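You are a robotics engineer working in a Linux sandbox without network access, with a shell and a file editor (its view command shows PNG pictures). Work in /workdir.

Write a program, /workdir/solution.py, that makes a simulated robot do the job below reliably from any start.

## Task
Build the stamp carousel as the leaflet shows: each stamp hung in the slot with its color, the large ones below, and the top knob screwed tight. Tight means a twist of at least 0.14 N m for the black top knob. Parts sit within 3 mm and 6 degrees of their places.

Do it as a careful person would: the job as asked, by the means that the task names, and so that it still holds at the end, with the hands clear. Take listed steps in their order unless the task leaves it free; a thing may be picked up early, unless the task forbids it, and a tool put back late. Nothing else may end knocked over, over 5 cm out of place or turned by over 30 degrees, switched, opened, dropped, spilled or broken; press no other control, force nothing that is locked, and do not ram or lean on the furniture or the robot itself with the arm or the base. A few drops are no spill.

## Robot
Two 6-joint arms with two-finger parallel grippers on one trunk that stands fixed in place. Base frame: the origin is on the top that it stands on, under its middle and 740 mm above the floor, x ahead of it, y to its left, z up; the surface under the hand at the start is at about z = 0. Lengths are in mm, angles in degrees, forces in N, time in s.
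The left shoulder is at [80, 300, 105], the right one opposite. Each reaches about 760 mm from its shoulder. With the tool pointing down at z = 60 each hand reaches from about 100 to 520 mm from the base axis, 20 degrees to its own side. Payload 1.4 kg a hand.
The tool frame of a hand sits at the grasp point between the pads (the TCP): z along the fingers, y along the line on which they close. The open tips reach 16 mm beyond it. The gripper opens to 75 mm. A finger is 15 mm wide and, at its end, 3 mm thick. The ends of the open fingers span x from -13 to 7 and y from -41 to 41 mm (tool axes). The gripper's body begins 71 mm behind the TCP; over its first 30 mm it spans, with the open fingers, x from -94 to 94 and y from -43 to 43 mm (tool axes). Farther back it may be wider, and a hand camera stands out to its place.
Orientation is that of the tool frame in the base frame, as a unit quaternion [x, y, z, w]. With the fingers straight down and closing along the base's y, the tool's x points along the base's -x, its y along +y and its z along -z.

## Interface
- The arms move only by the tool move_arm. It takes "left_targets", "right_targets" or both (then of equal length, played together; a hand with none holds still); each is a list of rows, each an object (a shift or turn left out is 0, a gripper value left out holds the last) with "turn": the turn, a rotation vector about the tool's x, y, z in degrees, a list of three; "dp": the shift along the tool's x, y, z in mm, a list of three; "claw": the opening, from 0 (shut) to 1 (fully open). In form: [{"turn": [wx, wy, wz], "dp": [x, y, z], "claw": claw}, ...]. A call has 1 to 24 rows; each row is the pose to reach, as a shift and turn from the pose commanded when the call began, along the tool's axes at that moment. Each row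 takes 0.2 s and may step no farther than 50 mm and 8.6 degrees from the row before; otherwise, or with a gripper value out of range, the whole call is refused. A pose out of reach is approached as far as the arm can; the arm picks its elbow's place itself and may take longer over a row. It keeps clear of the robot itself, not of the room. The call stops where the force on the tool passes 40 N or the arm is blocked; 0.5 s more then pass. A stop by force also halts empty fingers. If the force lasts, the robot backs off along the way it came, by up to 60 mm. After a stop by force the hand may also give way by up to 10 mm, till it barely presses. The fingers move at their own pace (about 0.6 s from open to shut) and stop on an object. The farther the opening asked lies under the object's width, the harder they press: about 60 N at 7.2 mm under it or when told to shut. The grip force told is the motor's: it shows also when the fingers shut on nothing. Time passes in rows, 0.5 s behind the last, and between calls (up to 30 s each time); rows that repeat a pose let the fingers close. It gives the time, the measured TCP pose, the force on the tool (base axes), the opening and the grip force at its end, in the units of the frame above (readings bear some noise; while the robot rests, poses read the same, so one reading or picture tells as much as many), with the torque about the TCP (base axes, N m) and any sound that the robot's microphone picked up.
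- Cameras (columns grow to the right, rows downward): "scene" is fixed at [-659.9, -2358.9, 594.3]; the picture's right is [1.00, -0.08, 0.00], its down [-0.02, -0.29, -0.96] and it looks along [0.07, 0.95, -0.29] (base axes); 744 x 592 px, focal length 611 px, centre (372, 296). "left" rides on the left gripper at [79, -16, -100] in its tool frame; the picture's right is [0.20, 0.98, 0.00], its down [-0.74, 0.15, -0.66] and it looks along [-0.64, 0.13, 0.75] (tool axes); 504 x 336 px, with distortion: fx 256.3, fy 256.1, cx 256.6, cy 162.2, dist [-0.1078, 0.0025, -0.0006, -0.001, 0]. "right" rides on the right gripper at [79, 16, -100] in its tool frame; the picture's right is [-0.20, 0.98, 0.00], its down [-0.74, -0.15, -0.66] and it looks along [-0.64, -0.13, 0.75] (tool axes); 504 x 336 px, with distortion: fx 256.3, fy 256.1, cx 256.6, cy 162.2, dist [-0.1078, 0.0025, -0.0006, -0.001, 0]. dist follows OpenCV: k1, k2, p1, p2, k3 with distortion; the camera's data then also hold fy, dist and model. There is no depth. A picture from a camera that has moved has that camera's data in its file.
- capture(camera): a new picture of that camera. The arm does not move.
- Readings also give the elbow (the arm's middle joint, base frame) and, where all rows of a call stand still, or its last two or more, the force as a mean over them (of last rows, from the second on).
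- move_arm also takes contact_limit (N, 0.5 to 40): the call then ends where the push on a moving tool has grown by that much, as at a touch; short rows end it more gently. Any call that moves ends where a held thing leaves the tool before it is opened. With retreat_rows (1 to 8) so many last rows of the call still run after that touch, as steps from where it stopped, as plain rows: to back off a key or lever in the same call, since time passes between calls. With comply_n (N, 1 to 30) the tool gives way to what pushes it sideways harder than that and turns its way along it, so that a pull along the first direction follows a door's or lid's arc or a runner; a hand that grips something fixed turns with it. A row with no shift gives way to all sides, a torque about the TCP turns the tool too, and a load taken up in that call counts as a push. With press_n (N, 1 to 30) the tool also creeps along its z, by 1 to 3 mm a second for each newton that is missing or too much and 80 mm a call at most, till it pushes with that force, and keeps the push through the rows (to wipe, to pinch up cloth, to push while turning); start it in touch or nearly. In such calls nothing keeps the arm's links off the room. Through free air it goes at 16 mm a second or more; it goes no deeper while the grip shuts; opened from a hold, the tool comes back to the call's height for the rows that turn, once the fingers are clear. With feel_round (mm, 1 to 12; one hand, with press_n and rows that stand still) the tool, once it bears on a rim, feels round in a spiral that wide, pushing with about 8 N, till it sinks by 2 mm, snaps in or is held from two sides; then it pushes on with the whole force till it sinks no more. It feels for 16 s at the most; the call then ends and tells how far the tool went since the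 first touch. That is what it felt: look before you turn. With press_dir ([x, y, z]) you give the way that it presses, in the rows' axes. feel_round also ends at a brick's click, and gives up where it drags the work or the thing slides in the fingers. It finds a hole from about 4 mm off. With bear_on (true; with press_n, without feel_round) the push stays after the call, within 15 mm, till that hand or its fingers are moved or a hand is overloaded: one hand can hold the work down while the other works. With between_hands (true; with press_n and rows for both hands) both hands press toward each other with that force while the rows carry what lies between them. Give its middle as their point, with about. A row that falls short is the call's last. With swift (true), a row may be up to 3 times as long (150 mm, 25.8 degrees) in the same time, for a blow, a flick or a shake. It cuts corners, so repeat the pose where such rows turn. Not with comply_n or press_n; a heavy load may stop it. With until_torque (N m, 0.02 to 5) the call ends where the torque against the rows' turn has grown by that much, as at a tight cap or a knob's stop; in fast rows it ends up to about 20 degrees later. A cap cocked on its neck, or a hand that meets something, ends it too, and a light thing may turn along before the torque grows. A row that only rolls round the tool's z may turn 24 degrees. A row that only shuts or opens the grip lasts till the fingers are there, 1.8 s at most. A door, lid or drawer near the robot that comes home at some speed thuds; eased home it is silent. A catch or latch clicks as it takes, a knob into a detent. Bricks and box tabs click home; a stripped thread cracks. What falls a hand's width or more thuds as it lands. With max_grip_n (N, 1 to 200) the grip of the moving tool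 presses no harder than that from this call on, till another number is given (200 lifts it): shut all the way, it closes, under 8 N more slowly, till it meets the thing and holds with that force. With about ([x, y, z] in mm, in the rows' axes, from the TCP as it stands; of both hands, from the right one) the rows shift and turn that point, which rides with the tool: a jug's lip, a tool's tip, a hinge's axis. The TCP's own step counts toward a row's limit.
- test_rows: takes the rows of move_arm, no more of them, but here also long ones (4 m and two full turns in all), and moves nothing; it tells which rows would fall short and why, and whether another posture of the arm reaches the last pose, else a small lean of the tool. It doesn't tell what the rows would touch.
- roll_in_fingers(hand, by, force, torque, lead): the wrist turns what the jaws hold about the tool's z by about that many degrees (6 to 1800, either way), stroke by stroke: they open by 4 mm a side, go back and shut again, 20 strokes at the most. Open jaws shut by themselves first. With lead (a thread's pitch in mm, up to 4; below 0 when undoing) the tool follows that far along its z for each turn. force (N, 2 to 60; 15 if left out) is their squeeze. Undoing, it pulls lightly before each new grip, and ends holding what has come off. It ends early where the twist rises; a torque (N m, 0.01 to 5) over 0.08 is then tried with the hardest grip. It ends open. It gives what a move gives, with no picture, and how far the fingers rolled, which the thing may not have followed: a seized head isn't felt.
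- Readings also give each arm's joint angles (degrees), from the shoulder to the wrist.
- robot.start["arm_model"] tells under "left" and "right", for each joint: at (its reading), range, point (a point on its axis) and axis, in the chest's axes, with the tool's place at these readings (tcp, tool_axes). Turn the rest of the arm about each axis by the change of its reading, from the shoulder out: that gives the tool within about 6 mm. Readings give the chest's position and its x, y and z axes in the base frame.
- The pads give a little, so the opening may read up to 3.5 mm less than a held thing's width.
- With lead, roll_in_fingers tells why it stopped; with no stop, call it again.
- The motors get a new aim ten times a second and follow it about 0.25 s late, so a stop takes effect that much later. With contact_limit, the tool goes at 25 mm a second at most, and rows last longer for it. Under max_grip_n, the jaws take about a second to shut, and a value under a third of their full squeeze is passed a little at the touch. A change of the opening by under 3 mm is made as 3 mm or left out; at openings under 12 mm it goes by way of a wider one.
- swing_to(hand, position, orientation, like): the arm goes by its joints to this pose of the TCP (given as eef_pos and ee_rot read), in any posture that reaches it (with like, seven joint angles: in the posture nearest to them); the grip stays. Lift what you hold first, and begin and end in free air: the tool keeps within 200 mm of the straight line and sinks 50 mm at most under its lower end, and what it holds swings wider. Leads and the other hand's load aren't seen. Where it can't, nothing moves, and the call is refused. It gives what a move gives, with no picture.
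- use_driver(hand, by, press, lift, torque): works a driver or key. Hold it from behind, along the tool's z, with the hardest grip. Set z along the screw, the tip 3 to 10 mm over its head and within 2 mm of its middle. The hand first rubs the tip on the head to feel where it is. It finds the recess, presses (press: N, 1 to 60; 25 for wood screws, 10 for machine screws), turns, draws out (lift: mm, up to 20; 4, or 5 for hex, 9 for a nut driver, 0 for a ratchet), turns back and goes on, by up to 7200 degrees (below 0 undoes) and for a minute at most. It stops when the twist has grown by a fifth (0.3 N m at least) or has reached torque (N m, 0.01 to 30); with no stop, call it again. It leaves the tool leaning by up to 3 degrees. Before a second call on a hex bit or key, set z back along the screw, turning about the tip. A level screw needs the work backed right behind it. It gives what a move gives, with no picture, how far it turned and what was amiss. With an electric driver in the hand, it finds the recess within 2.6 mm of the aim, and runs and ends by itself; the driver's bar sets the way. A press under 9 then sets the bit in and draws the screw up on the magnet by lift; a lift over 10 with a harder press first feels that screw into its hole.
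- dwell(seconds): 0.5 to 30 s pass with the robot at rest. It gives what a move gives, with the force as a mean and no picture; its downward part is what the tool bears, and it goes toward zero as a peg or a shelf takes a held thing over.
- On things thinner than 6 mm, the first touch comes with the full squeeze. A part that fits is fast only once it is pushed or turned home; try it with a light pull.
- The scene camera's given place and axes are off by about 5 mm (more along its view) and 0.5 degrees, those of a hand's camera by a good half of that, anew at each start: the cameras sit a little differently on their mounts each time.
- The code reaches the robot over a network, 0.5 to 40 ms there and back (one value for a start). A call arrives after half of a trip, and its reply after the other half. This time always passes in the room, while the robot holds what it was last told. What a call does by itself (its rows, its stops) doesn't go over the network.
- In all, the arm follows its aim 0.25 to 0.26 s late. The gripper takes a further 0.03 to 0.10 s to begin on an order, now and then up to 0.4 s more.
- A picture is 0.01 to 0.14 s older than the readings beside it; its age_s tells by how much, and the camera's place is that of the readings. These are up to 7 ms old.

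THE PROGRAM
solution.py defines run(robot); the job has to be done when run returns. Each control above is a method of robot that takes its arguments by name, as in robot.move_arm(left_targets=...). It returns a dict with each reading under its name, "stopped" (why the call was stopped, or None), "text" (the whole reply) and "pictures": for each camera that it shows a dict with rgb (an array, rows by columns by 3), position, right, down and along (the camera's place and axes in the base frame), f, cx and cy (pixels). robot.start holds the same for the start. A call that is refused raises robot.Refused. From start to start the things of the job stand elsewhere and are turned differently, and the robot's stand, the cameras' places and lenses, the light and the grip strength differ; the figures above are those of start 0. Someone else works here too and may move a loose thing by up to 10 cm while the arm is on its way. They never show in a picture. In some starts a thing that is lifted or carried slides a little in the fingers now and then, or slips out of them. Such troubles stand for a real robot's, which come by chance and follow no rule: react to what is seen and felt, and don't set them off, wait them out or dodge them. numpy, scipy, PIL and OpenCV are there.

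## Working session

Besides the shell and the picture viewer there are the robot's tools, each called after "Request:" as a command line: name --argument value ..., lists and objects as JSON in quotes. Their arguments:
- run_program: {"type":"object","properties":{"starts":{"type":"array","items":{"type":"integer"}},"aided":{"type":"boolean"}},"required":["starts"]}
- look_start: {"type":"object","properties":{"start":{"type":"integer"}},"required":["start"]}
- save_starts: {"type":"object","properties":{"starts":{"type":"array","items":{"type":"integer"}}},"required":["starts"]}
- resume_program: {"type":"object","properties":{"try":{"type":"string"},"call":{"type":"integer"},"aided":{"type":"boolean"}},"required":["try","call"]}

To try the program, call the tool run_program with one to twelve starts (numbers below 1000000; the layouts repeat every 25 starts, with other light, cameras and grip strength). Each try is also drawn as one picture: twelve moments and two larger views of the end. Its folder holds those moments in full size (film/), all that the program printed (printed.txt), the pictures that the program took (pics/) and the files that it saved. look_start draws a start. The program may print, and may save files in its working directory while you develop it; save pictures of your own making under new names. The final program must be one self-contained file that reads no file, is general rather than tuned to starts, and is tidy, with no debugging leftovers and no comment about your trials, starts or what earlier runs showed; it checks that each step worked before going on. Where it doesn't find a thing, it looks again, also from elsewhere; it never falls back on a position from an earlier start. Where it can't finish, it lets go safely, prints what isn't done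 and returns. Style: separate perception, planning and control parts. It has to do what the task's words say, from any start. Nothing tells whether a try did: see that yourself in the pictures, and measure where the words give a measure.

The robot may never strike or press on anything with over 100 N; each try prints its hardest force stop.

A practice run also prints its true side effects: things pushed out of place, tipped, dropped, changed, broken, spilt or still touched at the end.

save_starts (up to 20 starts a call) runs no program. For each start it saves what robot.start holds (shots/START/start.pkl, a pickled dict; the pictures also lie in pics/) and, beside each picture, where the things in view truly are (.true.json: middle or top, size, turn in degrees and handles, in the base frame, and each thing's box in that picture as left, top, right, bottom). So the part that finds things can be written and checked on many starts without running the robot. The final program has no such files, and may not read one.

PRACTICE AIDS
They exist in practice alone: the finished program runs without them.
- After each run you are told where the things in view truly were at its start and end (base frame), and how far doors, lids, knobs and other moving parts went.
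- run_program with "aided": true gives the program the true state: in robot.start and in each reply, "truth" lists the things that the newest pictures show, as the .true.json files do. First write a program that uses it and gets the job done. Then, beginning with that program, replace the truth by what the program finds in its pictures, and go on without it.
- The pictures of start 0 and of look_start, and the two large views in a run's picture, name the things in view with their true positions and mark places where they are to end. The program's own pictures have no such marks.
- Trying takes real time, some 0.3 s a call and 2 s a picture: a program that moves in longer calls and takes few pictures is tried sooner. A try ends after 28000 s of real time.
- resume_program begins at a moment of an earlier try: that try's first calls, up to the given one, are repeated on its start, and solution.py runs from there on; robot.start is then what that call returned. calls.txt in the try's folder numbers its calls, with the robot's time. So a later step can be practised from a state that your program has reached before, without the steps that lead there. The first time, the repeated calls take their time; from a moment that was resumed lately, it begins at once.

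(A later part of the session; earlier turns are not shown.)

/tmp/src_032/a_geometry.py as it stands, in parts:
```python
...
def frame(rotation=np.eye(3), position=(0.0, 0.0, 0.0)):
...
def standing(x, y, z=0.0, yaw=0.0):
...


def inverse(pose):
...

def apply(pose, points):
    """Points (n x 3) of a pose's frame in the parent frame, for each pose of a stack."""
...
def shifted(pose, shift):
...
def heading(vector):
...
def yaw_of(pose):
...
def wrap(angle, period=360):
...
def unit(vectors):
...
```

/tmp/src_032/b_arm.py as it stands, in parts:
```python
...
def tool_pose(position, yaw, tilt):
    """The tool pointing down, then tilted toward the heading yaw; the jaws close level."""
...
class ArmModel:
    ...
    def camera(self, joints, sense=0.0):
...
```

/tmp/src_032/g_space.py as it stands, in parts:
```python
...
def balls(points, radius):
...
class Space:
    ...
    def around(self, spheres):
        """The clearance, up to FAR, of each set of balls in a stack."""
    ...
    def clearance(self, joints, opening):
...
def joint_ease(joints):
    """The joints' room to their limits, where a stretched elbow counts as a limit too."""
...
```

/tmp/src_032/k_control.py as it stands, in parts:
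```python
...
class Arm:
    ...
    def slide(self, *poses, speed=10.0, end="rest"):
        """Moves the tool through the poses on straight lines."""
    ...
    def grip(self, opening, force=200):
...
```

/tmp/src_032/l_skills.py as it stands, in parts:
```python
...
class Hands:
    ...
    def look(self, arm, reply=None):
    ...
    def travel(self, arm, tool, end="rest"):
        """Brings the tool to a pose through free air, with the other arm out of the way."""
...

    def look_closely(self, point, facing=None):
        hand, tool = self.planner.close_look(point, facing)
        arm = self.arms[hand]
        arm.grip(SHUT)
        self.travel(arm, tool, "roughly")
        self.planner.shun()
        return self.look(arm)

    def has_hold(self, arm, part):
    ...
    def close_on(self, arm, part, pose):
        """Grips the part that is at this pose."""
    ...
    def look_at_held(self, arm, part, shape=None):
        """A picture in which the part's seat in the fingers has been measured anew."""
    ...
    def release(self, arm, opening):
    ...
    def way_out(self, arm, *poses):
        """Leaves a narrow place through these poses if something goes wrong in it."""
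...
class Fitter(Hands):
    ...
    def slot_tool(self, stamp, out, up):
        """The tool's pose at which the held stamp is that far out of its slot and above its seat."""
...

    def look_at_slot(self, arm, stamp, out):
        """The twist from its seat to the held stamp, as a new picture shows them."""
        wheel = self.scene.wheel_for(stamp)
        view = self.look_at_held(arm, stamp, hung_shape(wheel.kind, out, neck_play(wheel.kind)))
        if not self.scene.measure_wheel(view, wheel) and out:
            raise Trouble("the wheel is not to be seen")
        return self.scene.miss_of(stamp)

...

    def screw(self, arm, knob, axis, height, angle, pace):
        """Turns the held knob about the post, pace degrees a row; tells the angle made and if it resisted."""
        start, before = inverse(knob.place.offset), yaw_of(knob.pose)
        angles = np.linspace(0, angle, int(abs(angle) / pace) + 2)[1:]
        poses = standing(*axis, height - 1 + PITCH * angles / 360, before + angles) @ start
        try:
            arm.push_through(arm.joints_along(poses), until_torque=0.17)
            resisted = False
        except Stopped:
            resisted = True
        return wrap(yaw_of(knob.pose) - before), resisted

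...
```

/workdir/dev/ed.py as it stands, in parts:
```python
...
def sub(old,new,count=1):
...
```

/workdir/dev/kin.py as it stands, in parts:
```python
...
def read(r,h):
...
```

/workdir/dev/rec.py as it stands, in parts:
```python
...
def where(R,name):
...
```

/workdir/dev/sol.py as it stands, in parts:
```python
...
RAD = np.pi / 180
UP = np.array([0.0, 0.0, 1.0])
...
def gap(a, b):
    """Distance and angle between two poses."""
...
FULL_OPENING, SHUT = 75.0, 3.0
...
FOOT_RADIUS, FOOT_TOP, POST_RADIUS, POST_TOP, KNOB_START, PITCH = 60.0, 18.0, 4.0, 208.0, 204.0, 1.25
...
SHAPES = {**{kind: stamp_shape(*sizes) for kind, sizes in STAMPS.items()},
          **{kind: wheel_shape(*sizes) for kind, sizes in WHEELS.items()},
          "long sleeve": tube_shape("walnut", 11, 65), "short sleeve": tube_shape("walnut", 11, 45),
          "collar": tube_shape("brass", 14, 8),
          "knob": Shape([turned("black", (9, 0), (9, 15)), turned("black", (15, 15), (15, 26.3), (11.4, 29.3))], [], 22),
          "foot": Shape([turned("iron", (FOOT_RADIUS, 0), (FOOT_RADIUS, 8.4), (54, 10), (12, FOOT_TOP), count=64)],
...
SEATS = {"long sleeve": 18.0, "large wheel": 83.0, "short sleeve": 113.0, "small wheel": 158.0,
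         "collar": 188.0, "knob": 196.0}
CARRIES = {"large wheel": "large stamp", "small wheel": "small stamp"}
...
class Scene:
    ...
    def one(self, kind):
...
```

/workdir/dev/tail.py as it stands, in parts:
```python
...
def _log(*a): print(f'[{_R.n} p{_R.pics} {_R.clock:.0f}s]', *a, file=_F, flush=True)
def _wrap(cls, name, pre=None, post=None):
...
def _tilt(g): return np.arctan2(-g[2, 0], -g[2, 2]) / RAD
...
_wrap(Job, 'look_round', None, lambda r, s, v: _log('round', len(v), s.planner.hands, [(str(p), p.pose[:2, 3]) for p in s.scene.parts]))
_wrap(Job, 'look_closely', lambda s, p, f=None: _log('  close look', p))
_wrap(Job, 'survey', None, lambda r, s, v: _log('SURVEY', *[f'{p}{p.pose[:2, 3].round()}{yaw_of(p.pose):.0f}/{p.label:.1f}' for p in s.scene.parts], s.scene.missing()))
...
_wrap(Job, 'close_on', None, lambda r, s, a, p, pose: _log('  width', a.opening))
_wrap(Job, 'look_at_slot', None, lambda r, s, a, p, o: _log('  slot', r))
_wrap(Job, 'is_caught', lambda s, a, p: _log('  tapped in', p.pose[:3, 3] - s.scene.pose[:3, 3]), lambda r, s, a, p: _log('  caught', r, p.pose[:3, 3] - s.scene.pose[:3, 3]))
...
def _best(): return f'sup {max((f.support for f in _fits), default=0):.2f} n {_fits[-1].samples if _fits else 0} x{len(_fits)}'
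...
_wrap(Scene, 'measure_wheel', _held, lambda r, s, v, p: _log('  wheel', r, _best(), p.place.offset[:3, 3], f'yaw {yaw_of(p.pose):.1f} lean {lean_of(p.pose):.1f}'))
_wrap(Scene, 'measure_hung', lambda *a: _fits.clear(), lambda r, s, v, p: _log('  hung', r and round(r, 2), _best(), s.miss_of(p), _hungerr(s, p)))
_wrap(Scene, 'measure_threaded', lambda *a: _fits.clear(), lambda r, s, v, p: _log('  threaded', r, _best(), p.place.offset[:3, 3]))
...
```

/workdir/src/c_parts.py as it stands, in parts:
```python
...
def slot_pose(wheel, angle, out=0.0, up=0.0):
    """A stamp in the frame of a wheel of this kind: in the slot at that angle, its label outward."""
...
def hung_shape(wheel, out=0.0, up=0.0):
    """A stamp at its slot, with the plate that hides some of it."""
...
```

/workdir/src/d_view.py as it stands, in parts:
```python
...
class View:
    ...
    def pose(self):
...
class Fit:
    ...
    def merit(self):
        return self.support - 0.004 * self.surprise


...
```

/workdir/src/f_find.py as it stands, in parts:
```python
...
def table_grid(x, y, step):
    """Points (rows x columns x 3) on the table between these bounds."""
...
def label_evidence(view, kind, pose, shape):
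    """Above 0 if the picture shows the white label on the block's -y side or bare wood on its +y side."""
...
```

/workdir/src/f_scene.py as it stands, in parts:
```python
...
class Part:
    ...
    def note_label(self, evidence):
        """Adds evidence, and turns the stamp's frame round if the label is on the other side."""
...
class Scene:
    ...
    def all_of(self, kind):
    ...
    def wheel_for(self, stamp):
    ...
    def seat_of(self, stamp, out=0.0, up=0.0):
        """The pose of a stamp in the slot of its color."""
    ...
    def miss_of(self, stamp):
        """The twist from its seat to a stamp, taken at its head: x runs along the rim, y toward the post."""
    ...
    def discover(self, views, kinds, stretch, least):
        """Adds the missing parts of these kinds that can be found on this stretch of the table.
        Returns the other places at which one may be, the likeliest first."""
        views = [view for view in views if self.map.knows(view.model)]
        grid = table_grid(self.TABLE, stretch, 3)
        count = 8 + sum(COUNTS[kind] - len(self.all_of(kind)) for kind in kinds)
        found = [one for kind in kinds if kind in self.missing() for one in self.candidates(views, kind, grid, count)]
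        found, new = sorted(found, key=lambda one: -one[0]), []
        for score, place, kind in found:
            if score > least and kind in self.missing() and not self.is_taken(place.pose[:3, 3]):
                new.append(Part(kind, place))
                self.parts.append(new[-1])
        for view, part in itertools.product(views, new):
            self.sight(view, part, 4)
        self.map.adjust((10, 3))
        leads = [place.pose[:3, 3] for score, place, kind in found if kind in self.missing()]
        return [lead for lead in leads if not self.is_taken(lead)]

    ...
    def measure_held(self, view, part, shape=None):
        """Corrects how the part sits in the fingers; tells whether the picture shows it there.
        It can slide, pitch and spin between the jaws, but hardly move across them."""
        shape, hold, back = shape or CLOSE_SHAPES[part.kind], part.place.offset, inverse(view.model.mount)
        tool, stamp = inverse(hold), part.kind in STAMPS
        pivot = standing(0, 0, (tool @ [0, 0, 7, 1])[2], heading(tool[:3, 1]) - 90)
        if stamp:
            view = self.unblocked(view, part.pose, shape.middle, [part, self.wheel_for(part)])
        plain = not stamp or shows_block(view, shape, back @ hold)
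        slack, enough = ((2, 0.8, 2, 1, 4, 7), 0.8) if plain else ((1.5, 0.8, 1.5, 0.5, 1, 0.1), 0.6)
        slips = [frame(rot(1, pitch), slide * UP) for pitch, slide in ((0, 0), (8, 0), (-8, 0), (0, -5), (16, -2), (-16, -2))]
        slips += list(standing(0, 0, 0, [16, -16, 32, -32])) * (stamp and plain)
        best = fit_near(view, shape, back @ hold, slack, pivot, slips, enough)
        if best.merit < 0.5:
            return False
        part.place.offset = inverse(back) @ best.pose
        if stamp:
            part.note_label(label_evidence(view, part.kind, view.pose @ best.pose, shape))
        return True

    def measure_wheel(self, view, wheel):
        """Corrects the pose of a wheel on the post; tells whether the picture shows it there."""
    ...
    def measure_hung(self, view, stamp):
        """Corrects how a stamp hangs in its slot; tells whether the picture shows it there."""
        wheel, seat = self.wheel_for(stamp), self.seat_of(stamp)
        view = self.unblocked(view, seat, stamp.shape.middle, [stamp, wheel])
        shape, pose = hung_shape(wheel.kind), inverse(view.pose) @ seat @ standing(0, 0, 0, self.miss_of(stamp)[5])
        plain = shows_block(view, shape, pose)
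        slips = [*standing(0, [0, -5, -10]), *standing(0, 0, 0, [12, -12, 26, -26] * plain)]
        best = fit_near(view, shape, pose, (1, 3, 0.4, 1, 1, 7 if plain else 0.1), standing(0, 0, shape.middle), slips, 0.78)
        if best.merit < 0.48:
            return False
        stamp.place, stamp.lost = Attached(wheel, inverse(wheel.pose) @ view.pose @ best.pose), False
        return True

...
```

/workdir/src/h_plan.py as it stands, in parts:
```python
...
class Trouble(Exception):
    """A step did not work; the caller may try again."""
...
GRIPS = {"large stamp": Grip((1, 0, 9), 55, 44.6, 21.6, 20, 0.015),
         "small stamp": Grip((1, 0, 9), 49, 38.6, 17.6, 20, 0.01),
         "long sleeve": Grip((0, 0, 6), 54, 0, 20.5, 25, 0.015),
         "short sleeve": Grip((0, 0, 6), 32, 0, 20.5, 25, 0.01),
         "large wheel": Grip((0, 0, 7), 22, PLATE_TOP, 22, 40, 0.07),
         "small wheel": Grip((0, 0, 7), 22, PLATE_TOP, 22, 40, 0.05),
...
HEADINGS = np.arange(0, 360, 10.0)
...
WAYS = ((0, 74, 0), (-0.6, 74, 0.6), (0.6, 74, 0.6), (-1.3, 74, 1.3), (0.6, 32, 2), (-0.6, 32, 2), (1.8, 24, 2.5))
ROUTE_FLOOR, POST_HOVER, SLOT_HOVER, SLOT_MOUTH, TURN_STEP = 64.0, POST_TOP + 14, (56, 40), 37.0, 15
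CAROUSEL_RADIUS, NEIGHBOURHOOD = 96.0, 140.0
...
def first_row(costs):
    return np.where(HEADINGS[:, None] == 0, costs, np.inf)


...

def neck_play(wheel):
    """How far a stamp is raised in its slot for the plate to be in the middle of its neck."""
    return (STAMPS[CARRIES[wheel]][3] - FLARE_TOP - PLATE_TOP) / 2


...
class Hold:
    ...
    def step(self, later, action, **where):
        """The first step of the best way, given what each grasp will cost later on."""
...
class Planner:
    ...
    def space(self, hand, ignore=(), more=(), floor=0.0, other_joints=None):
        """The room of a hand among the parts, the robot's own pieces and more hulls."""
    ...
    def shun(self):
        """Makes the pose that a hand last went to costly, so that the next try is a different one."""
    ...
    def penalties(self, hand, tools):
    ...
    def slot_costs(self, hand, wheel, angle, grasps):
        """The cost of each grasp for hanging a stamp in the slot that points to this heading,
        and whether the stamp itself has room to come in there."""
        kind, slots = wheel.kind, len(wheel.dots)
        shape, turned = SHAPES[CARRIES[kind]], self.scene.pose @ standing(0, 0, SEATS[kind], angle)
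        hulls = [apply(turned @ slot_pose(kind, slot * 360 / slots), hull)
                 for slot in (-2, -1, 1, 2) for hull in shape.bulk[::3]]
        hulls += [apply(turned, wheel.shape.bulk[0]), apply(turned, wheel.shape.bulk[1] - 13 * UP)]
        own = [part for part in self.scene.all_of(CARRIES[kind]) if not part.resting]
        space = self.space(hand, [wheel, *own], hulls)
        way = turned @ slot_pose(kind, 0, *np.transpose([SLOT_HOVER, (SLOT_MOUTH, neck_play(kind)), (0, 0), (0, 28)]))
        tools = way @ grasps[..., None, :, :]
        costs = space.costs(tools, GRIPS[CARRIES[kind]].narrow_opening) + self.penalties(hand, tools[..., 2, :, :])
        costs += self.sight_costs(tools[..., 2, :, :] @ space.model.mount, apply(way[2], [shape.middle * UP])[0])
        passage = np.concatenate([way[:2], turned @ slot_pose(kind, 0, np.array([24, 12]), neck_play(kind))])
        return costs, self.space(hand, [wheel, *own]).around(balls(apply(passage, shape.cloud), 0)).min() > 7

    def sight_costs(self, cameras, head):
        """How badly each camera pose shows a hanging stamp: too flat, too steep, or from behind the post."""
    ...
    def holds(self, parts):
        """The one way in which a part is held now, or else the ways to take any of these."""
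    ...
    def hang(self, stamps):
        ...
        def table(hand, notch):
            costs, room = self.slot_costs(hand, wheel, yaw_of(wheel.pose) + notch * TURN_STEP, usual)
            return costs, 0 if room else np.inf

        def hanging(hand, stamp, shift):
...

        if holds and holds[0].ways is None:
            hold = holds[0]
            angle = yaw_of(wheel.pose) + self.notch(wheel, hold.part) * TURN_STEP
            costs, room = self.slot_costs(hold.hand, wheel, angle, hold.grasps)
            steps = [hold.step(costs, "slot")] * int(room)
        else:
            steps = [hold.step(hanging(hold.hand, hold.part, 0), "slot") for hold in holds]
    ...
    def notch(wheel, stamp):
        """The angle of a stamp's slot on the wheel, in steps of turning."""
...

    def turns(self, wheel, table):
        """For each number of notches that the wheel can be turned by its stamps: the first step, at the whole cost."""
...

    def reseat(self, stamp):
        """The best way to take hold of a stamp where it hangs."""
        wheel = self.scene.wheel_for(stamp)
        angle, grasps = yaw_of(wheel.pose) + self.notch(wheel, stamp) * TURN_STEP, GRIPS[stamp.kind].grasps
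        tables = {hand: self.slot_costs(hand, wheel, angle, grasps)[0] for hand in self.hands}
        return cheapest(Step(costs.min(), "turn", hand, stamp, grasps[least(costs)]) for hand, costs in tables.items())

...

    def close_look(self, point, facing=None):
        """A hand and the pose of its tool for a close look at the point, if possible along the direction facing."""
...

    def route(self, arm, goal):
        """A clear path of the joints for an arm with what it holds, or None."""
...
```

```bash
cd /workdir/dev; python3 - <<'E'
from ed import sub
sub("return self.support - 0.004 * self.surprise","return self.support - 0.004 * min(self.surprise, 30)")
sub("standing(0, 0, 0, [16, -16, 32, -32])) * (stamp and plain)","standing(0, 0, 0, [16, -16, 34, -34, 56, -56, 80, -80])) * (stamp and plain)")
sub('''        if stamp:
            part.note_label(label_evidence(view, part.kind, view.pose @ best.pose, shape))''','''        if stamp:
            part.label *= gap(hold, part.place.offset)[1] < 40
            part.note_label(label_evidence(view, part.kind, view.pose @ best.pose, shape))''')
sub("[12, -12, 26, -26] * plain","[12, -12, 26, -26, 45, -45] * plain")
sub('''        grid = table_grid(self.TABLE, stretch, 3)
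''','''        grid = table_grid((self.TABLE[0], self.pose[0, 3] + 205) if self.one("foot") else self.TABLE, stretch, 3)
''')
# planner
sub('''        """The cost of each grasp for hanging a stamp in the slot that points to this heading,
        and whether the stamp itself has room to come in there."""''','''        """The cost of each grasp for hanging a stamp in the slot that points to this heading."""''')
sub('''        costs += self.sight_costs(tools[..., 2, :, :] @ space.model.mount, apply(way[2], [shape.middle * UP])[0])
        passage = np.concatenate([way[:2], turned @ slot_pose(kind, 0, np.array([24, 12]), neck_play(kind))])
        return costs, self.space(hand, [wheel, *own]).around(balls(apply(passage, shape.cloud), 0)).min() > 7
''','''        return costs + self.sight_costs(tools[..., 2, :, :] @ space.model.mount, apply(way[2], [shape.middle * UP])[0])

    def has_passage(self, hand, wheel, angle):
        """Whether a stamp has room to come into the slot that points to this heading."""
        kind, play = wheel.kind, neck_play(wheel.kind)
        own = [part for part in self.scene.all_of(CARRIES[kind]) if not part.resting]
        way = slot_pose(kind, 0, *np.transpose([SLOT_HOVER, (SLOT_MOUTH, play), (24, play), (12, play)]))
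        points = apply(self.scene.pose @ standing(0, 0, SEATS[kind], angle) @ way, SHAPES[CARRIES[kind]].cloud)
        return bool(self.space(hand, [wheel, *own]).around(balls(points, 0)).min() > 7)
''')
sub('''            costs, room = self.slot_costs(hand, wheel, yaw_of(wheel.pose) + notch * TURN_STEP, usual)
            return costs, 0 if room else np.inf
''','''            angle = yaw_of(wheel.pose) + notch * TURN_STEP
            return self.slot_costs(hand, wheel, angle, usual), 0 if self.has_passage(hand, wheel, angle) else np.inf
''')
sub('''            hold = holds[0]
            angle = yaw_of(wheel.pose) + self.notch(wheel, hold.part) * TURN_STEP
            costs, room = self.slot_costs(hold.hand, wheel, angle, hold.grasps)
            steps = [hold.step(costs, "slot")] * int(room)
''','''            hold, angle = holds[0], self.slot_heading(holds[0].part)
            steps = [hold.step(self.slot_costs(hold.hand, wheel, angle, hold.grasps), "slot")]
            steps *= self.has_passage(hold.hand, wheel, angle)
''')
sub('''    def turns(self, wheel, table):''','''    def slot_heading(self, stamp):
        return heading(self.scene.seat_of(stamp)[:3, 3] - self.scene.pose[:3, 3])

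    def turns(self, wheel, table):''')
sub('''        wheel = self.scene.wheel_for(stamp)
        angle, grasps = yaw_of(wheel.pose) + self.notch(wheel, stamp) * TURN_STEP, GRIPS[stamp.kind].grasps
        tables = {hand: self.slot_costs(hand, wheel, angle, grasps)[0] for hand in self.hands}
''','''        wheel, grasps = self.scene.wheel_for(stamp), GRIPS[stamp.kind].grasps
        tables = {hand: self.slot_costs(hand, wheel, self.slot_heading(stamp), grasps) for hand in self.hands}
''')
s=open('../src/h_plan.py').read()
a=s.index("    def close_look("); b=s.index("    def route(")
s=s[:a]+'''    def lookout(self, tools, point, room, sight):
        """The best hand and pose of these for a look at a point; sight prices the rays from there to the camera."""
        best = (np.inf, None, None)
        for hand in self.hands:
            model = self.arms[hand].model
            joints, free = model.joints(tools), self.space(hand, floor=ROUTE_FLOOR).clearance(model.joints(tools), SHUT)
            costs = np.where((free > room) & (joint_ease(joints) > 6), self.penalties(hand, tools), np.inf)
            costs += sight((tools @ model.mount)[:, :3, 3] - point) + self.SWITCH * (hand != self.last[0])
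            costs += np.nan_to_num(abs(joints[:, 4:]) / 160).sum(1)
            best = min(best, (costs.min(), hand, tools[costs.argmin()]), key=lambda option: option[0])
        if best[0] == np.inf:
            raise Trouble("no hand can look there")
        return best[1:]

    def close_look(self, point, facing=None):
        """A hand and the pose of its tool for a close look at the point, if possible along the direction facing."""
        def sight(rays):
            slant = unit(rays)[:, 2] if facing is None else abs(unit(rays) @ facing)
            return abs(np.linalg.norm(rays, axis=1) - 263) / 100 + 3 * abs(slant - 0.8)

        return self.lookout(aimed_tools(point, HEADINGS[::2], (0, 15, 30, 45), (100, 150, 210)), point, 18, sight)

    def side_look(self, stamp):
        """A hand and the pose of its tool for a look under the wheel at the block of a hanging stamp."""
        def sight(rays):
            slope = (np.arcsin(unit(rays)[:, 2]) / RAD - 34) / 8
            aside = abs(wrap(heading(rays) - self.slot_heading(stamp))) / 45
            return np.where(aside + 0.5 * np.maximum(slope, 0) < 1.5, slope ** 2 + aside ** 2, np.inf) + abs(
                np.linalg.norm(rays, axis=1)) / 50

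        tools = aimed_tools(stamp.centre, HEADINGS, (20, 28, 35, 42, 50), (42, 60, 85))
        return self.lookout(tools, stamp.pose[:3, 3] + 9 * UP, 11, sight)

'''+s[b:]
s=s.replace("slope ** 2 + aside ** 2, np.inf) + abs(\n                np.linalg.norm(rays, axis=1)) / 50","costs, np.inf)").replace("""            return np.where(aside + 0.5""","""            costs = slope ** 2 + aside ** 2 + np.linalg.norm(rays, axis=1) / 50
            return np.where(aside + 0.5""")
s=s.replace("joints, free = model.joints(tools), self.space(hand, floor=ROUTE_FLOOR).clearance(model.joints(tools), SHUT)","joints = model.joints(tools)\n            free = self.space(hand, floor=ROUTE_FLOOR).clearance(joints, SHUT)")
s=s.replace('''def neck_play(wheel):''','''def aimed_tools(point, headings, tilts, distances):
    """The tool pointing at a point from each of these headings, tilts and distances."""
    tools = tool_pose(point, np.reshape(headings, (-1, 1, 1)), np.reshape(tilts, (-1, 1)))
    return (tools @ standing(0, 0, np.negative(distances))).reshape(-1, 4, 4)


def neck_play(wheel):''')
open('../src/h_plan.py','w').write(s)
sub('''    def look_closely(self, point, facing=None):
        hand, tool = self.planner.close_look(point, facing)
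        arm = self.arms[hand]
        arm.grip(SHUT)
        self.travel(arm, tool, "roughly")
        self.planner.shun()
        return self.look(arm)
''','''    def look_from(self, hand, tool):
        self.arms[hand].grip(SHUT)
        self.travel(self.arms[hand], tool, "roughly")
        return self.look(self.arms[hand])

    def look_closely(self, point, facing=None):
        """A close picture of a point, each time from another side."""
        view = self.look_from(*self.planner.close_look(point, facing))
        self.planner.shun()
        return view
''')
s=open('../src/l_skills.py').read()
a=s.index("    def look_at_slot("); b=s.index("    def screw(")
s=s[:a]+'''    def look_at_slot(self, arm, stamp, out, up):
        """The twist from its seat to the stamp that is held about there, as a new picture shows them."""
        wheel = self.scene.wheel_for(stamp)
        view = self.look_at_held(arm, stamp, hung_shape(wheel.kind, out, up))
        if not self.scene.measure_wheel(view, wheel) and out > 0:
            raise Trouble("the wheel is not to be seen")
        return self.scene.miss_of(stamp)

    def hang(self, step):
        arm = self.arms[step.hand]
        self.travel(arm, self.slot_tool(step.part, *SLOT_HOVER), "roughly")
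        self.insert(arm, step.part)

    def insert(self, arm, stamp):
        """Lines a held stamp up at the mouth of its slot, where all of it can be seen, and hangs it."""
        play = neck_play(self.scene.wheel_for(stamp).kind)
        with self.way_out(arm, self.slot_tool(stamp, *SLOT_HOVER)):
            for attempt in range(4):
                arm.slide(self.slot_tool(stamp, SLOT_MOUTH, play))
                miss = self.look_at_slot(arm, stamp, SLOT_MOUTH, play)
                if abs(miss[0]) > 25 or abs(miss[5]) > 30:
                    raise Trouble(f"the slot of the {stamp} is elsewhere")
                if abs(miss[0]) < 4 and abs(miss[5]) < 8:
                    break
        with self.way_out(arm, self.slot_tool(stamp, SLOT_MOUTH, play), self.slot_tool(stamp, *SLOT_HOVER)):
            arm.slide(*(self.slot_tool(stamp, *where) for where in ((SLOT_MOUTH - 8, play), (5, play), SLOT_END)),
                      speed=5, end="touch")
        self.seat(arm, stamp)

    def seat(self, arm, stamp):
        """Sets down a stamp that is held over the end of its slot, and looks how it hangs."""
        play = neck_play(self.scene.wheel_for(stamp).kind)
        with self.way_out(arm, *(self.slot_tool(stamp, *where) for where in ((5, play), (SLOT_MOUTH, play), SLOT_HOVER))):
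            miss = self.look_at_slot(arm, stamp, *SLOT_END)
            if abs(miss[0]) > 5 or abs(miss[1]) > 9:
                raise Trouble(f"the {stamp} is not in its slot")
            arm.slide(self.slot_tool(stamp, SLOT_END[0], 3), self.slot_tool(stamp, SLOT_END[0], 0), speed=3, end="touch")
        self.release(arm, GRIPS[stamp.kind].narrow_opening)
        arm.slide(shifted(arm.pose, 28 * UP), end="roughly")
        try:
            view = self.look_from(*self.planner.side_look(stamp))
        except Trouble:
            view = self.look(arm)
        self.check_hung(view, stamp)

    def check_hung(self, view, stamp):
        """Tells whether the picture shows a stamp in its slot, and notes if it hangs well there."""
        seen = self.scene.measure_wheel(view, self.scene.wheel_for(stamp)) and self.scene.measure_hung(view, stamp)
        miss = self.scene.miss_of(stamp)
        stamp.fitted = seen and max(-miss[1] / 1.9, abs(miss[5]) / 3.6) < 1 + 0.15 * stamp.reseated
        return seen

    def turn(self, step):
        """Takes hold of a hanging stamp, leads the wheel round by it, and hangs it anew."""
        arm, stamp, wheel = self.arms[step.hand], step.part, self.scene.wheel_for(step.part)

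        def grasp():
            return frame(self.scene.seat_of(stamp)[:3, :3], stamp.pose[:3, 3]) @ step.grasp

        arm.grip(GRIPS[stamp.kind].narrow_opening)
        self.travel(arm, shifted(grasp(), 28 * UP))
        if not self.check_hung(self.look(arm), stamp):
            stamp.lost = not any(self.check_hung(self.look_closely(stamp.centre), stamp) for attempt in range(2))
            raise Trouble(f"the {stamp} was not to be seen in its slot")
        if stamp.fitted and not step.angle:
            return
        stamp.reseated += not step.angle
        with self.way_out(arm, shifted(grasp(), 28 * UP)):
            arm.slide(shifted(grasp(), 20 * UP), grasp())
            self.close_on(arm, stamp, stamp.pose)
        turns = standing(0, 0, 0, np.linspace(0, step.angle, int(abs(step.angle) / 5) + 1))
        start = inverse(self.scene.pose) @ self.slot_tool(stamp, 0, neck_play(wheel.kind) - 2)
        try:
            arm.slide(*self.scene.pose @ turns @ start, speed=10, end="touch")
        finally:
            turned_by = heading(stamp.centre - self.scene.pose[:3, 3]) - self.planner.slot_heading(stamp)
            wheel.place.offset = standing(0, 0, 0, turned_by) @ wheel.place.offset
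            free = self.planner.has_passage(arm.hand, wheel, self.planner.slot_heading(stamp))
            (self.insert if free else self.seat)(arm, stamp)

'''+s[b:]
open('../src/l_skills.py','w').write(s)
sub("ROUTE_FLOOR, POST_HOVER, SLOT_HOVER, SLOT_MOUTH, TURN_STEP = 64.0, POST_TOP + 14, (56, 40), 37.0, 15","""# At its slot, a stamp is led from that far out and up (hover) by the mouth to over the end.
SLOT_HOVER, SLOT_MOUTH, SLOT_END = (56, 40), 37.0, (-0.8, 4)
ROUTE_FLOOR, POST_HOVER, TURN_STEP = 64.0, POST_TOP + 14, 15""")
sub("lambda r, s, a, p, o: _log('  slot', r))","lambda r, s, a, p, *o: _log('  slot', r))")
sub("_log('  hung', r and round(r, 2), _best()","_log('  hung', r, _best()")
sub("_wrap(Job, 'look_closely',","_wrap(Planner, 'side_look', None, lambda r, s, p: _log('  side look', r[0], f'tilt {_tilt(r[1]):.0f} aside {wrap(heading(-r[1][:3, 2]) - s.slot_heading(p)):.0f}'))\n_wrap(Job, 'look_closely',")
E
cd ..; ./mk.sh dev; cd dev; cat p2.py | head -60; python3 p2.py 11 7 2>&1 | tail -8 | cut -c1-400
```

```text
from p1 import *
def tilt_of(g): return np.arctan2(-g[2,0],-g[2,2])/RAD
def sim(S,verbose=False):
    A={h:FakeArm(h,S.map.models[h]) for h in SIDES}; P=Planner(S,A); log=[]; t0=time.time()
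    def travel(a,tool,op):
        for o in A.values():
            if o is not a and abs(o.joints-parked(o.hand)).max()>3:
                if P.route(o,parked(o.hand)) is None: log.append('NOPARK')
                o.joints=parked(o.hand)
        q=a.model.joints(tool); a.opening=op
        t=time.time(); r=P.route(a,q)
        if r is None: log.append(f'NOROUTE{a.joints.round()}{q.round()}')
        elif len(r)>1.5*len(joint_line(a.joints,q)) or time.time()-t>.7: log.append(f'<{len(r)}/{len(joint_line(a.joints,q))} {time.time()-t:.1f}s>')
        a.joints=q; P.last=(a.hand,tool)
    def do(st,wheel=None):
        if st.cost==np.inf: log.append('STUCK'); raise StopIteration
        a=A[st.hand]; p=st.part; g=GRIPS[p.kind]
        log.append(f"{st.action[:2]}{st.hand[0].upper()}{st.cost:.1f}"+(f"[{str(p)[:9]} t{tilt_of(st.grasp):.0f}"+(f" w{st.way}" if st.way else '')+"]" if st.action=='take' else ''))
        if st.action=='take':
            travel(a,lifted(p.pose@st.grasp,*WAYS[st.way][:2]),g.opening); p.place=Attached(a,inverse(st.grasp)); a.opening=g.width
        elif st.action=='table':
            travel(a,lifted(st.pose@st.grasp,*WAYS[st.way][:2]),g.width); p.place=Place(st.pose); log[-1]+='RELAY'
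        elif st.action=='post':
            travel(a,S.pose@standing(0,0,POST_HOVER,yaw_of(st.pose))@st.grasp,g.width); p.place=Attached(S,standing(0,0,SEATS[p.kind],yaw_of(st.pose))); p.fitted=True; a.opening=g.opening
            if st.pose[2,3]>SEATS[p.kind]+1: log[-1]+=f"drop{st.pose[2,3]-SEATS[p.kind]:.0f}"
        elif st.action=='slot':
            an=P.notch(wheel,p)*15; travel(a,wheel.pose@slot_pose(wheel.kind,an,*SLOT_HOVER)@st.grasp,g.width); p.place=Attached(wheel,slot_pose(wheel.kind,an)); p.fitted=True
            a.joints=a.model.joints(shifted(p.pose@st.grasp,28*UP)); a.opening=g.narrow_opening
        elif st.action=='turn':
            travel(a,shifted(p.pose@st.grasp,28*UP),g.narrow_opening); wheel.place.offset=wheel.place.offset@standing(0,0,0,st.angle); a.joints=a.model.joints(shifted(p.pose@st.grasp,28*UP)); log[-1]+=f'TURN{st.angle}'
    try:
        for k in SEATS:
            p=S.one(k)
            if p is None: continue
            if k=='large wheel':
                for o in S.parts:
                    while o is not p and not o.fitted and (not o.resting or P.in_the_way(o)): log.append('CLEAR'); do(P.clear_away([o]))
            while not p.fitted and len(log)<120: do(P.thread([p]))
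            if k in CARRIES:
                while (left:=[s for s in S.all_of(CARRIES[k]) if not s.fitted]) and len(log)<120: do(P.hang(left),p)
        st=P.stroke(S.one('knob')); log.append(f'stroke {st.hand} {st.cost:.1f} {st.angle} t{tilt_of(st.grasp):.0f}')
    except StopIteration: pass
    print(f'{time.time()-t0:.0f}s',P.hands,' '.join(log))
def fresh(s):
    if os.path.exists(f'/tmp/scene{s}.pkl'): S=pickle.load(open(f'/tmp/scene{s}.pkl','rb'))
    else: S=pickle.load(open(min(glob.glob(sorted(glob.glob(f'/workdir/runs/*_start{s}/st'))[-1]+'/*'),key=lambda f:int(f.split('/')[-1][:-4])),'rb')).scene
    for p in S.parts: p.__dict__={**Part(p.kind,p.place).__dict__,**{k:v for k,v in p.__dict__.items() if k in('color','dots','label')}}
    return S
if __name__=='__main__':
    for s in map(int,sys.argv[1:]):
        print(s,end=' '); sim(fresh(s))
11 25s ['left', 'right'] taR1.1[long slee t60] poR0.2 CLEAR taR4.6[collar t25] CLEAR taR4.5 <63/38 0.0s>RELAY CLEAR taR4.5[small gre t12] CLEAR taR4.5RELAY taR3.0[large whe t46] poR3.0drop14 taL0.4[large gre t25] slL0.0 taL0.1[large pur t25] slL0.1 taL0.6[large tea t33] slL0.4 taR0.8[large red t25] slR0.0 taR1.6[large pin t25] <87/52 0.1s> slR1.0 taL1.8[large yel t40] slL1.0 taR2.9[large blu t25 w
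7 18s ['left', 'right'] taL1.5[long slee t60] poL0.1 CLEAR taL4.5[small whe t12] CLEAR taL4.5RELAY CLEAR taL4.5[large tea t25] <37/22 0.0s> CLEAR taL4.5RELAY taL4.0[large whe t46 w1] poL3.0drop14 taL0.2[large gre t25] slL0.2 taL2.1[large pur t33] slL1.1 taL2.1[large pin t12] slL0.5 <87/51 0.0s> taL2.6[large blu t12] slL2.3 tuL1.6TURN-15 taL0.1[large yel t25] slL0.0 tuL1.9 <50/22 0.0s>TURN105 taL0.
```

```bash
cd /workdir/dev; python3 - <<'E'
s=open('p2.py').read()
s=s.replace("    try:\n        for k in SEATS:","""        if st.action in('slot','turn'):
            try:
                h,t=P.side_look(p); cam=(t@A[h].model.mount)[:3,3]-p.pose[:3,3]-9*UP; SL.append(f"{'' if h==a.hand else h[0]}{wrap(heading(cam)-P.slot_heading(p)):.0f}/{np.arcsin(unit(cam)[2])/RAD:.0f}/{np.linalg.norm(cam):.0f}"); travel(A[h],t,SHUT)
            except Trouble: SL.append(f'NONE{P.slot_heading(p):.0f}')
    SL=[]
    try:
        for k in SEATS:""")
s=s.replace("' '.join(log))","' '.join(log if os.environ.get('V') else [l for l in log if l[:2] in('NO','ST')]+[f\"turns {sum('TURN' in l for l in log)} relays {sum('RELAY' in l for l in log)}\"]), '|', *SL)")
open('p2.py','w').write(s)
E
(python3 p2.py 11 7 22 > /tmp/a.txt 2>&1 & python3 p2.py 202 206 1 > /tmp/b.txt 2>&1; wait); cat /tmp/a.txt /tmp/b.txt | cut -c1-600
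```

```text
11 25s ['left', 'right'] turns 3 relays 3 | 11/32/183 6/32/183 r-1/38/195 -31/31/191 l-14/32/183 61/32/183 NONE-20 -11/31/191 l-9/32/183 -66/30/188 14/36/192 NONE10 l11/31/180 -11/36/192 14/36/192 l16/31/180 -36/36/192
7 20s ['left', 'right'] turns 6 relays 2 | -13/32/180 2/32/180 -8/32/180 42/32/180 -13/32/180 22/32/180 -43/38/185 NONE60 -23/32/180 7/38/185 -58/32/180 -8/32/180 -43/36/181 17/36/181 37/36/181 NONE25 NONE85 -58/36/181 NONE-5 -8/36/181
22 13s ['left', 'right'] turns 2 relays 1 | 12/33/175 -8/33/175 r-31/31/182 37/33/175 NONE-10 r-6/31/182 67/33/175 22/33/175 r-56/31/182 17/32/172 NONE30 -13/32/172 47/32/172 NONE30 -13/32/172 r-6/30/179
202 21s ['left', 'right'] turns 5 relays 1 | r-1/38/188 l61/31/186 11/31/186 14/32/184 l6/31/186 -14/31/186 r-1/38/188 l21/31/186 -9/31/186 -11/32/184 l26/36/186 14/36/184 -36/36/184 -16/36/184 l6/36/186 l31/30/182 -51/36/184 -36/36/184 14/36/184
206 26s ['left', 'right'] turns 2 relays 2 | -9/31/176 NONE15 -14/31/176 11/31/176 14/32/187 -31/32/187 31/31/176 1/31/176 NONE-0 l6/36/176 56/36/176 -6/37/187 -66/31/183 NONE-5 -21/31/183 -11/31/183
1 18s ['left', 'right'] turns 3 relays 2 | -14/33/182 9/33/182 16/33/182 -65/27/194 r-16/33/182 r9/33/182 11/33/182 61/33/182 -9/33/182 r-11/33/182 -14/31/179 16/31/179 -26/31/179 r-11/31/179 11/31/179 -9/31/179 NONE-15
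```

Request:
run_program --starts '[203,207,204,205]' --aided true

```text
start 203: the program ran to its end; ended at 2562 s after 1450 calls; force stops 1, the hardest at 40 N; side effects: none; picture: runs/034_start203/film.png
truly, at the start (base frame, mm): long wooden sleeve middle [462.0, 149.0, 33.0], turned 68.0 degrees; large stamp wheel middle [424.0, 380.0, 15.0], turned -82.0 degrees; large red stamp middle [135.0, 217.0, 32.0], turned 7.0 degrees; large blue stamp middle [204.0, 440.0, 32.0], turned 66.0 degrees; large yellow stamp middle [301.0, 26.0, 32.0], turned -92.0 degrees; large purple stamp middle [105.0, 473.0, 32.0], turned -73.0 degrees; large green stamp middle [164.0, 152.0, 32.0], turned 4.0 degrees; large pink stamp middle [274.0, 565.0, 32.0], turned 101.0 degrees; large teal stamp middle [214.0, 81.0, 32.0], turned -81.0 degrees; large orange stamp middle [183.0, 330.0, 32.0], turned 102.0 degrees; short wooden sleeve middle [221.0, 10.0, 23.0], turned -107.0 degrees; small stamp wheel middle [415.0, -24.0, 15.0], turned 82.0 degrees; small orange stamp middle [315.0, -164.0, 29.0], turned 161.0 degrees; small green stamp middle [110.0, -44.0, 29.0], turned -28.0 degrees; small red stamp middle [150.0, 23.0, 29.0], turned -152.0 degrees; small blue stamp middle [416.0, -177.0, 29.0], turned 11.0 degrees
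truly, at the end (base frame, mm): long wooden sleeve middle [335.0, 139.0, 51.0], turned 52.0 degrees; large stamp wheel middle [335.0, 139.0, 98.0], turned -164.0 degrees; large red stamp middle [268.0, 120.0, 75.0], turned -75.0 degrees; large blue stamp middle [300.0, 77.0, 75.0], turned -31.0 degrees; large pink stamp middle [370.0, 199.0, 75.0], turned 149.0 degrees; large teal stamp middle [316.0, 207.0, 75.0], turned -164.0 degrees; large orange stamp middle [274.0, 174.0, 75.0], turned -121.0 degrees; small stamp wheel middle [335.0, 140.0, 173.0], turned 148.0 degrees; small black stamp middle [292.0, 168.0, 153.0], turned -124.0 degrees; small orange stamp middle [290.0, 117.0, 153.0], turned -64.0 degrees; small green stamp middle [334.0, 89.0, 153.0], turned -2.0 degrees; small red stamp middle [379.0, 114.0, 153.0], turned 58.0 degrees; small blue stamp middle [381.0, 164.0, 153.0], turned 118.0 degrees; small yellow stamp middle [338.0, 192.0, 153.0], turned 179.0 degrees; brass collar middle [335.0, 140.0, 192.0], turned -72.0 degrees; black top knob middle [137.0, -37.0, 15.0], turned -12.0 degrees
Trying again: the long sleeve sticks on the post.
Trying again: the long sleeve sticks on the post.
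Trying again: the long sleeve sticks on the post.
Trying again: the large pink stamp is not where it was.
Trying again: row 5 (row 5: the arm would meet the robot's body; short by 4.0 mm and 0.0 degrees).
Trying again: row 9 (row 9: the arm would meet the other arm; short by 4.0 mm and 0.0 degrees).
Trying again: row 6 (row 6: the arm would meet the robot's body; short by 4.0 mm and 0.0 degrees).
Trying again: row 5 (row 5: the arm would meet the robot's body; short by 4.0 mm and 0.0 degrees).
Trying again: the short sleeve sticks on the post.
Trying again: row 4 (row 4: the arm can't take that pose from this posture; short by 10.0 mm and 2.0 degrees).
Trying again: stopped in row 10 (right hand): the force on the tool passed its limit at 40 N (the readings are from after the stop) (hand on the robot's body); the commanded pose is now the measured one.
Stopping: the knob could not be fitted.
Not done: knob not fitted, knob not tight.
VERDICT ?brass collar ?black top knob 0/-0.9/re3 -2/0.3/pu3 0/-0.1/bl4 -2/-0.7/bl0 -2/1.2/bl1 -4/2.5/ye2 -1/0.3/gr4 1/0.1/ye5 0/0.6/te6 -2/-0.5/pi5 0/-1.0/gr2 -1/-0.4/re0 -2/-1.5/or1 -2/0.3/or7
calls 1450 pics 345 clock 2562 real 1309 cpu 107

start 207: the program ran to its end; ended at 1770 s after 894 calls; force stops 0; side effects: none; picture: runs/034_start207/film.png
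truly, at the start (base frame, mm): long wooden sleeve middle [513.0, 421.0, 33.0], turned 117.0 degrees; large stamp wheel middle [407.0, 865.0, 15.0], turned 88.0 degrees; large red stamp middle [365.0, 667.0, 32.0], turned -15.0 degrees; large blue stamp middle [156.0, 401.0, 32.0], turned 75.0 degrees; large yellow stamp middle [218.0, 611.0, 32.0], turned -89.0 degrees; large purple stamp middle [67.0, 616.0, 32.0], turned 124.0 degrees; large green stamp middle [72.0, 744.0, 32.0], turned -13.0 degrees; large pink stamp middle [285.0, 593.0, 32.0], turned -148.0 degrees; large teal stamp middle [365.0, 540.0, 32.0], turned -120.0 degrees; large orange stamp middle [215.0, 475.0, 32.0], turned 100.0 degrees; short wooden sleeve middle [431.0, 680.0, 23.0], turned -49.0 degrees; small stamp wheel middle [328.0, 275.0, 15.0], turned -89.0 degrees; small black stamp middle [153.0, 179.0, 29.0], turned -65.0 degrees; small orange stamp middle [359.0, 140.0, 29.0], turned -162.0 degrees; small green stamp middle [190.0, 319.0, 29.0], turned -11.0 degrees; small red stamp middle [510.0, 377.0, 29.0], turned 81.0 degrees
truly, at the end (base frame, mm): large stamp wheel middle [333.0, 440.0, 98.0], turned -72.0 degrees; large red stamp middle [354.0, 373.0, 75.0], turned 17.0 degrees; large blue stamp middle [395.0, 408.0, 75.0], turned 63.0 degrees; large pink stamp middle [271.0, 471.0, 75.0], turned -116.0 degrees; large teal stamp middle [268.0, 418.0, 75.0], turned -71.0 degrees; large orange stamp middle [301.0, 378.0, 75.0], turned -26.0 degrees; small stamp wheel middle [333.0, 440.0, 173.0], turned 139.0 degrees; small black stamp middle [294.0, 474.0, 153.0], turned -132.0 degrees; small orange stamp middle [285.0, 422.0, 153.0], turned -71.0 degrees; small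 green stamp middle [323.0, 390.0, 153.0], turned -11.0 degrees; small red stamp middle [373.0, 404.0, 153.0], turned 43.0 degrees; small blue stamp middle [381.0, 456.0, 153.0], turned 105.0 degrees; brass collar middle [333.0, 440.0, 192.0], turned -133.0 degrees; black top knob middle [333.0, 441.0, 212.0], turned 73.0 degrees; binder back board middle [325.0, -326.0, 41.0], turned -90.0 degrees; carousel foot middle [333.0, 441.0, 104.0], turned -93.0 degrees
Trying again: the fingers did not get round the large wheel.
The carousel is built and its knob is tight.
VERDICT 0/-1.0/gr2 0/-1.1/pu3 -4/-1.4/bl4 !small yellow stamp 44/220.4/ye2 1/-0.7/pi5 -6/1.8/re3 0/-0.2/bl1 1/-0.7/gr4 1/-0.2/or7 2/0.6/ye2 -1/-0.3/bl0 -1/0.2/re0 1/-1.4/te6 0/-0.7/or1
calls 894 pics 197 clock 1770 real 1103 cpu 56

start 204: the program ran to its end; ended at 2134 s after 1093 calls; force stops 0; side effects: none; picture: runs/034_start204/film.png
truly, at the start (base frame, mm): long wooden sleeve middle [462.0, -169.0, 33.0], turned 41.0 degrees; large stamp wheel middle [421.0, 36.0, 15.0], turned 179.0 degrees; large red stamp middle [288.0, -16.0, 32.0], turned -158.0 degrees; large blue stamp middle [205.0, 187.0, 32.0], turned 130.0 degrees; large yellow stamp middle [472.0, 219.0, 32.0], turned 43.0 degrees; large green stamp middle [127.0, -124.0, 32.0], turned -118.0 degrees; large pink stamp middle [370.0, 310.0, 32.0], turned 166.0 degrees; large teal stamp middle [196.0, 100.0, 32.0], turned 152.0 degrees; short wooden sleeve middle [244.0, -234.0, 23.0], turned -19.0 degrees; small stamp wheel middle [402.0, -424.0, 15.0], turned 90.0 degrees; small black stamp middle [208.0, -412.0, 29.0], turned 29.0 degrees; small orange stamp middle [195.0, -229.0, 29.0], turned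 113.0 degrees; small green stamp middle [170.0, -367.0, 29.0], turned 18.0 degrees; small blue stamp middle [227.0, -331.0, 29.0], turned 176.0 degrees; small yellow stamp middle [400.0, -309.0, 29.0], turned -18.0 degrees; brass collar middle [481.0, -100.0, 4.0], turned -100.0 degrees
truly, at the end (base frame, mm): large stamp wheel middle [333.0, -161.0, 98.0], turned -31.0 degrees; large red stamp middle [393.0, -197.0, 75.0], turned 59.0 degrees; large blue stamp middle [400.0, -145.0, 75.0], turned 108.0 degrees; large yellow stamp middle [368.0, -102.0, 75.0], turned 150.0 degrees; large purple stamp middle [315.0, -94.0, 75.0], turned -168.0 degrees; large green stamp middle [273.0, -125.0, 75.0], turned -121.0 degrees; large pink stamp middle [264.0, -178.0, 75.0], turned -76.0 degrees; large teal stamp middle [297.0, -221.0, 75.0], turned -32.0 degrees; short wooden sleeve middle [334.0, -161.0, 136.0], turned -1.0 degrees; small stamp wheel middle [333.0, -161.0, 173.0], turned -8.0 degrees; small black stamp middle [385.0, -168.0, 153.0], turned 84.0 degrees; small orange stamp middle [364.0, -120.0, 153.0], turned 142.0 degrees; small green stamp middle [313.0, -114.0, 153.0], turned -159.0 degrees; small red stamp middle [282.0, -155.0, 153.0], turned -96.0 degrees; small blue stamp middle [302.0, -204.0, 153.0], turned -37.0 degrees; small yellow stamp middle [352.0, -210.0, 153.0], turned 24.0 degrees
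ng again: row 13 (row 13: the arm would meet the other arm; short by 9.0 mm and 0.0 degrees).
Trying again: row 12 (row 12: the arm would meet the other arm; short by 5.0 mm and 0.0 degrees).
Trying again: row 12 (row 12: the arm would meet the other arm; short by 6.0 mm and 0.0 degrees).
Trying again: row 13 (row 13: the arm would meet the other arm; short by 7.0 mm and 0.0 degrees).
Trying again: row 12 (row 12: the arm would meet the other arm; short by 6.0 mm and 0.0 degrees).
Trying again: row 12 (row 12: the arm would meet the other arm; short by 3.0 mm and 0.0 degrees).
Trying again: row 13 (row 13: the arm would meet the other arm; short by 7.0 mm and 0.0 degrees).
Trying again: row 12 (row 12: the arm would meet the other arm; short by 3.0 mm and 0.0 degrees).
Trying again: row 12 (row 12: the arm would meet the other arm; short by 5.0 mm and 0.0 degrees).
Trying again: row 13 (row 13: the arm would meet the other arm; short by 5.0 mm and 0.0 degrees).
Trying again: row 13 (row 13: the arm would meet the other arm; short by 8.0 mm and 0.0 degrees).
Trying again: row 13 (row 13: the arm would meet the other arm; short by 7.0 mm and 0.0 degrees).
Trying again: row 13 (row 13: the arm would meet the other arm; short by 6.0 mm and 0.0 degrees).
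Trying again: row 12 (row 12: the arm would meet the other arm; short by 4.0 mm and 0.0 degrees).
Trying again: row 12 (row 12: the arm would meet the other arm; short by 4.0 mm and 0.0 degrees).
Trying again: row 12 (row 12: the arm would meet the other arm; short by 6.0 mm and 0.0 degrees).
Trying again: row 12 (row 12: the arm would meet the other arm; short by 6.0 mm and 0.0 degrees).
Trying again: row 12 (row 12: the arm would meet the other arm; short by 4.0 mm and 0.0 degrees).
Trying again: row 12 (row 12: the arm would meet the other arm; short by 5.0 mm and 0.0 degrees).
Trying again: row 13 (row 13: the arm would meet the other arm; short by 7.0 mm and 0.0 degrees).
Trying again: row 12 (row 12: the arm would meet the other arm; short by 4.0 mm and 0.0 degrees).
Trying again: row 6 (row 6: the arm would meet the robot's body; short by 3.0 mm and 1.0 degrees).
Not done: large orange stamp not fitted.
VERDICT !brass collar [ 148.   61. -188.] !black top knob [-215.   119.  -196.5] 2/0.5/bl0 2/-0.6/re3 0/-0.0/re0 1/1.0/bl4 4/-1.1/bl1 -2/-0.6/pu3 -1/-0.0/te6 0/-0.6/or1 -1/-0.9/gr2 2/0.8/ye5 0/-0.0/gr4 !large orange stamp -102/394.4/or3 0/1.1/pi5 1/-1.4/ye2
calls 1093 pics 211 clock 2134 real 1217 cpu 63

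start 205: the program ran to its end; ended at 1892 s after 975 calls; force stops 0; side effects: none; picture: runs/034_start205/film.png
truly, at the start (base frame, mm): long wooden sleeve middle [170.0, -74.0, 33.0], turned -162.0 degrees; large stamp wheel middle [433.0, 225.0, 15.0], turned -92.0 degrees; large red stamp middle [183.0, 35.0, 32.0], turned -171.0 degrees; large blue stamp middle [11.0, 94.0, 32.0], turned -118.0 degrees; large yellow stamp middle [353.0, 85.0, 32.0], turned -11.0 degrees; large purple stamp middle [257.0, 192.0, 32.0], turned -160.0 degrees; large green stamp middle [249.0, 273.0, 32.0], turned -137.0 degrees; large teal stamp middle [118.0, 137.0, 32.0], turned -50.0 degrees; large orange stamp middle [255.0, 103.0, 32.0], turned 157.0 degrees; short wooden sleeve middle [238.0, -109.0, 23.0], turned -112.0 degrees; small stamp wheel middle [419.0, -278.0, 15.0], turned -95.0 degrees; small black stamp middle [332.0, -133.0, 29.0], turned -37.0 degrees; small orange stamp middle [271.0, -167.0, 29.0], turned 105.0 degrees; small green stamp middle [139.0, -149.0, 29.0], turned -114.0 degrees; small blue stamp middle [453.0, 31.0, 29.0], turned -171.0 degrees; small yellow stamp middle [98.0, -38.0, 29.0], turned -73.0 degrees
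truly, at the end (base frame, mm): large stamp wheel middle [335.0, -11.0, 98.0], turned -112.0 degrees; large red stamp middle [309.0, -75.0, 75.0], turned -23.0 degrees; large blue stamp middle [363.0, -76.0, 75.0], turned 24.0 degrees; large yellow stamp middle [401.0, -39.0, 75.0], turned 68.0 degrees; large green stamp middle [363.0, 53.0, 75.0], turned 155.0 degrees; large pink stamp middle [308.0, 53.0, 75.0], turned -158.0 degrees; large teal stamp middle [272.0, 16.0, 75.0], turned -112.0 degrees; large orange stamp middle [272.0, -38.0, 75.0], turned -67.0 degrees; small stamp wheel middle [335.0, -11.0, 173.0], turned -97.0 degrees; small black stamp middle [330.0, -62.0, 153.0], turned -12.0 degrees; small orange stamp middle [377.0, -42.0, 153.0], turned 55.0 degrees; small green stamp middle [383.0, 8.0, 153.0], turned 114.0 degrees; small red stamp middle [341.0, 40.0, 153.0], turned 172.0 degrees; small blue stamp middle [294.0, 19.0, 153.0], turned -128.0 degrees; small yellow stamp middle [287.0, -33.0, 153.0], turned -66.0 degrees; brass collar middle [335.0, -11.0, 192.0], turned 30.0 degrees
Trying again: the fingers missed the knob.
Trying again: the knob is not where it was.
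Trying again: row 16 (row 16: the arm would meet the other arm; short by 6.0 mm and 1.0 degrees).
Trying again: row 9 (row 9: the arm would meet the other arm; short by 5.0 mm and 0.0 degrees).
Trying again: row 7 (row 7: the arm would meet the other arm; short by 11.0 mm and 0.0 degrees).
Trying again: row 9 (row 9: the arm would meet the other arm; short by 5.0 mm and 0.0 degrees).
Trying again: row 7 (row 7: the arm would meet the other arm; short by 7.0 mm and 0.0 degrees).
Trying again: row 9 (row 9: the arm would meet the other arm; short by 6.0 mm and 0.0 degrees).
The carousel is built and its knob is tight.
VERDICT ?black top knob -1/-1.2/bl4 1/0.8/bl1 1/-0.4/gr2 -5/-0.8/bl0 0/-1.5/or7 -1/-0.9/re0 -1/-0.5/pi5 -1/0.0/pu3 0/-1.5/te6 0/1.7/ye2 2/0.2/or1 1/0.8/ye5 -3/-0.1/gr4 -1/-0.6/re3
calls 974 pics 205 clock 1892 real 1156 cpu 69
```

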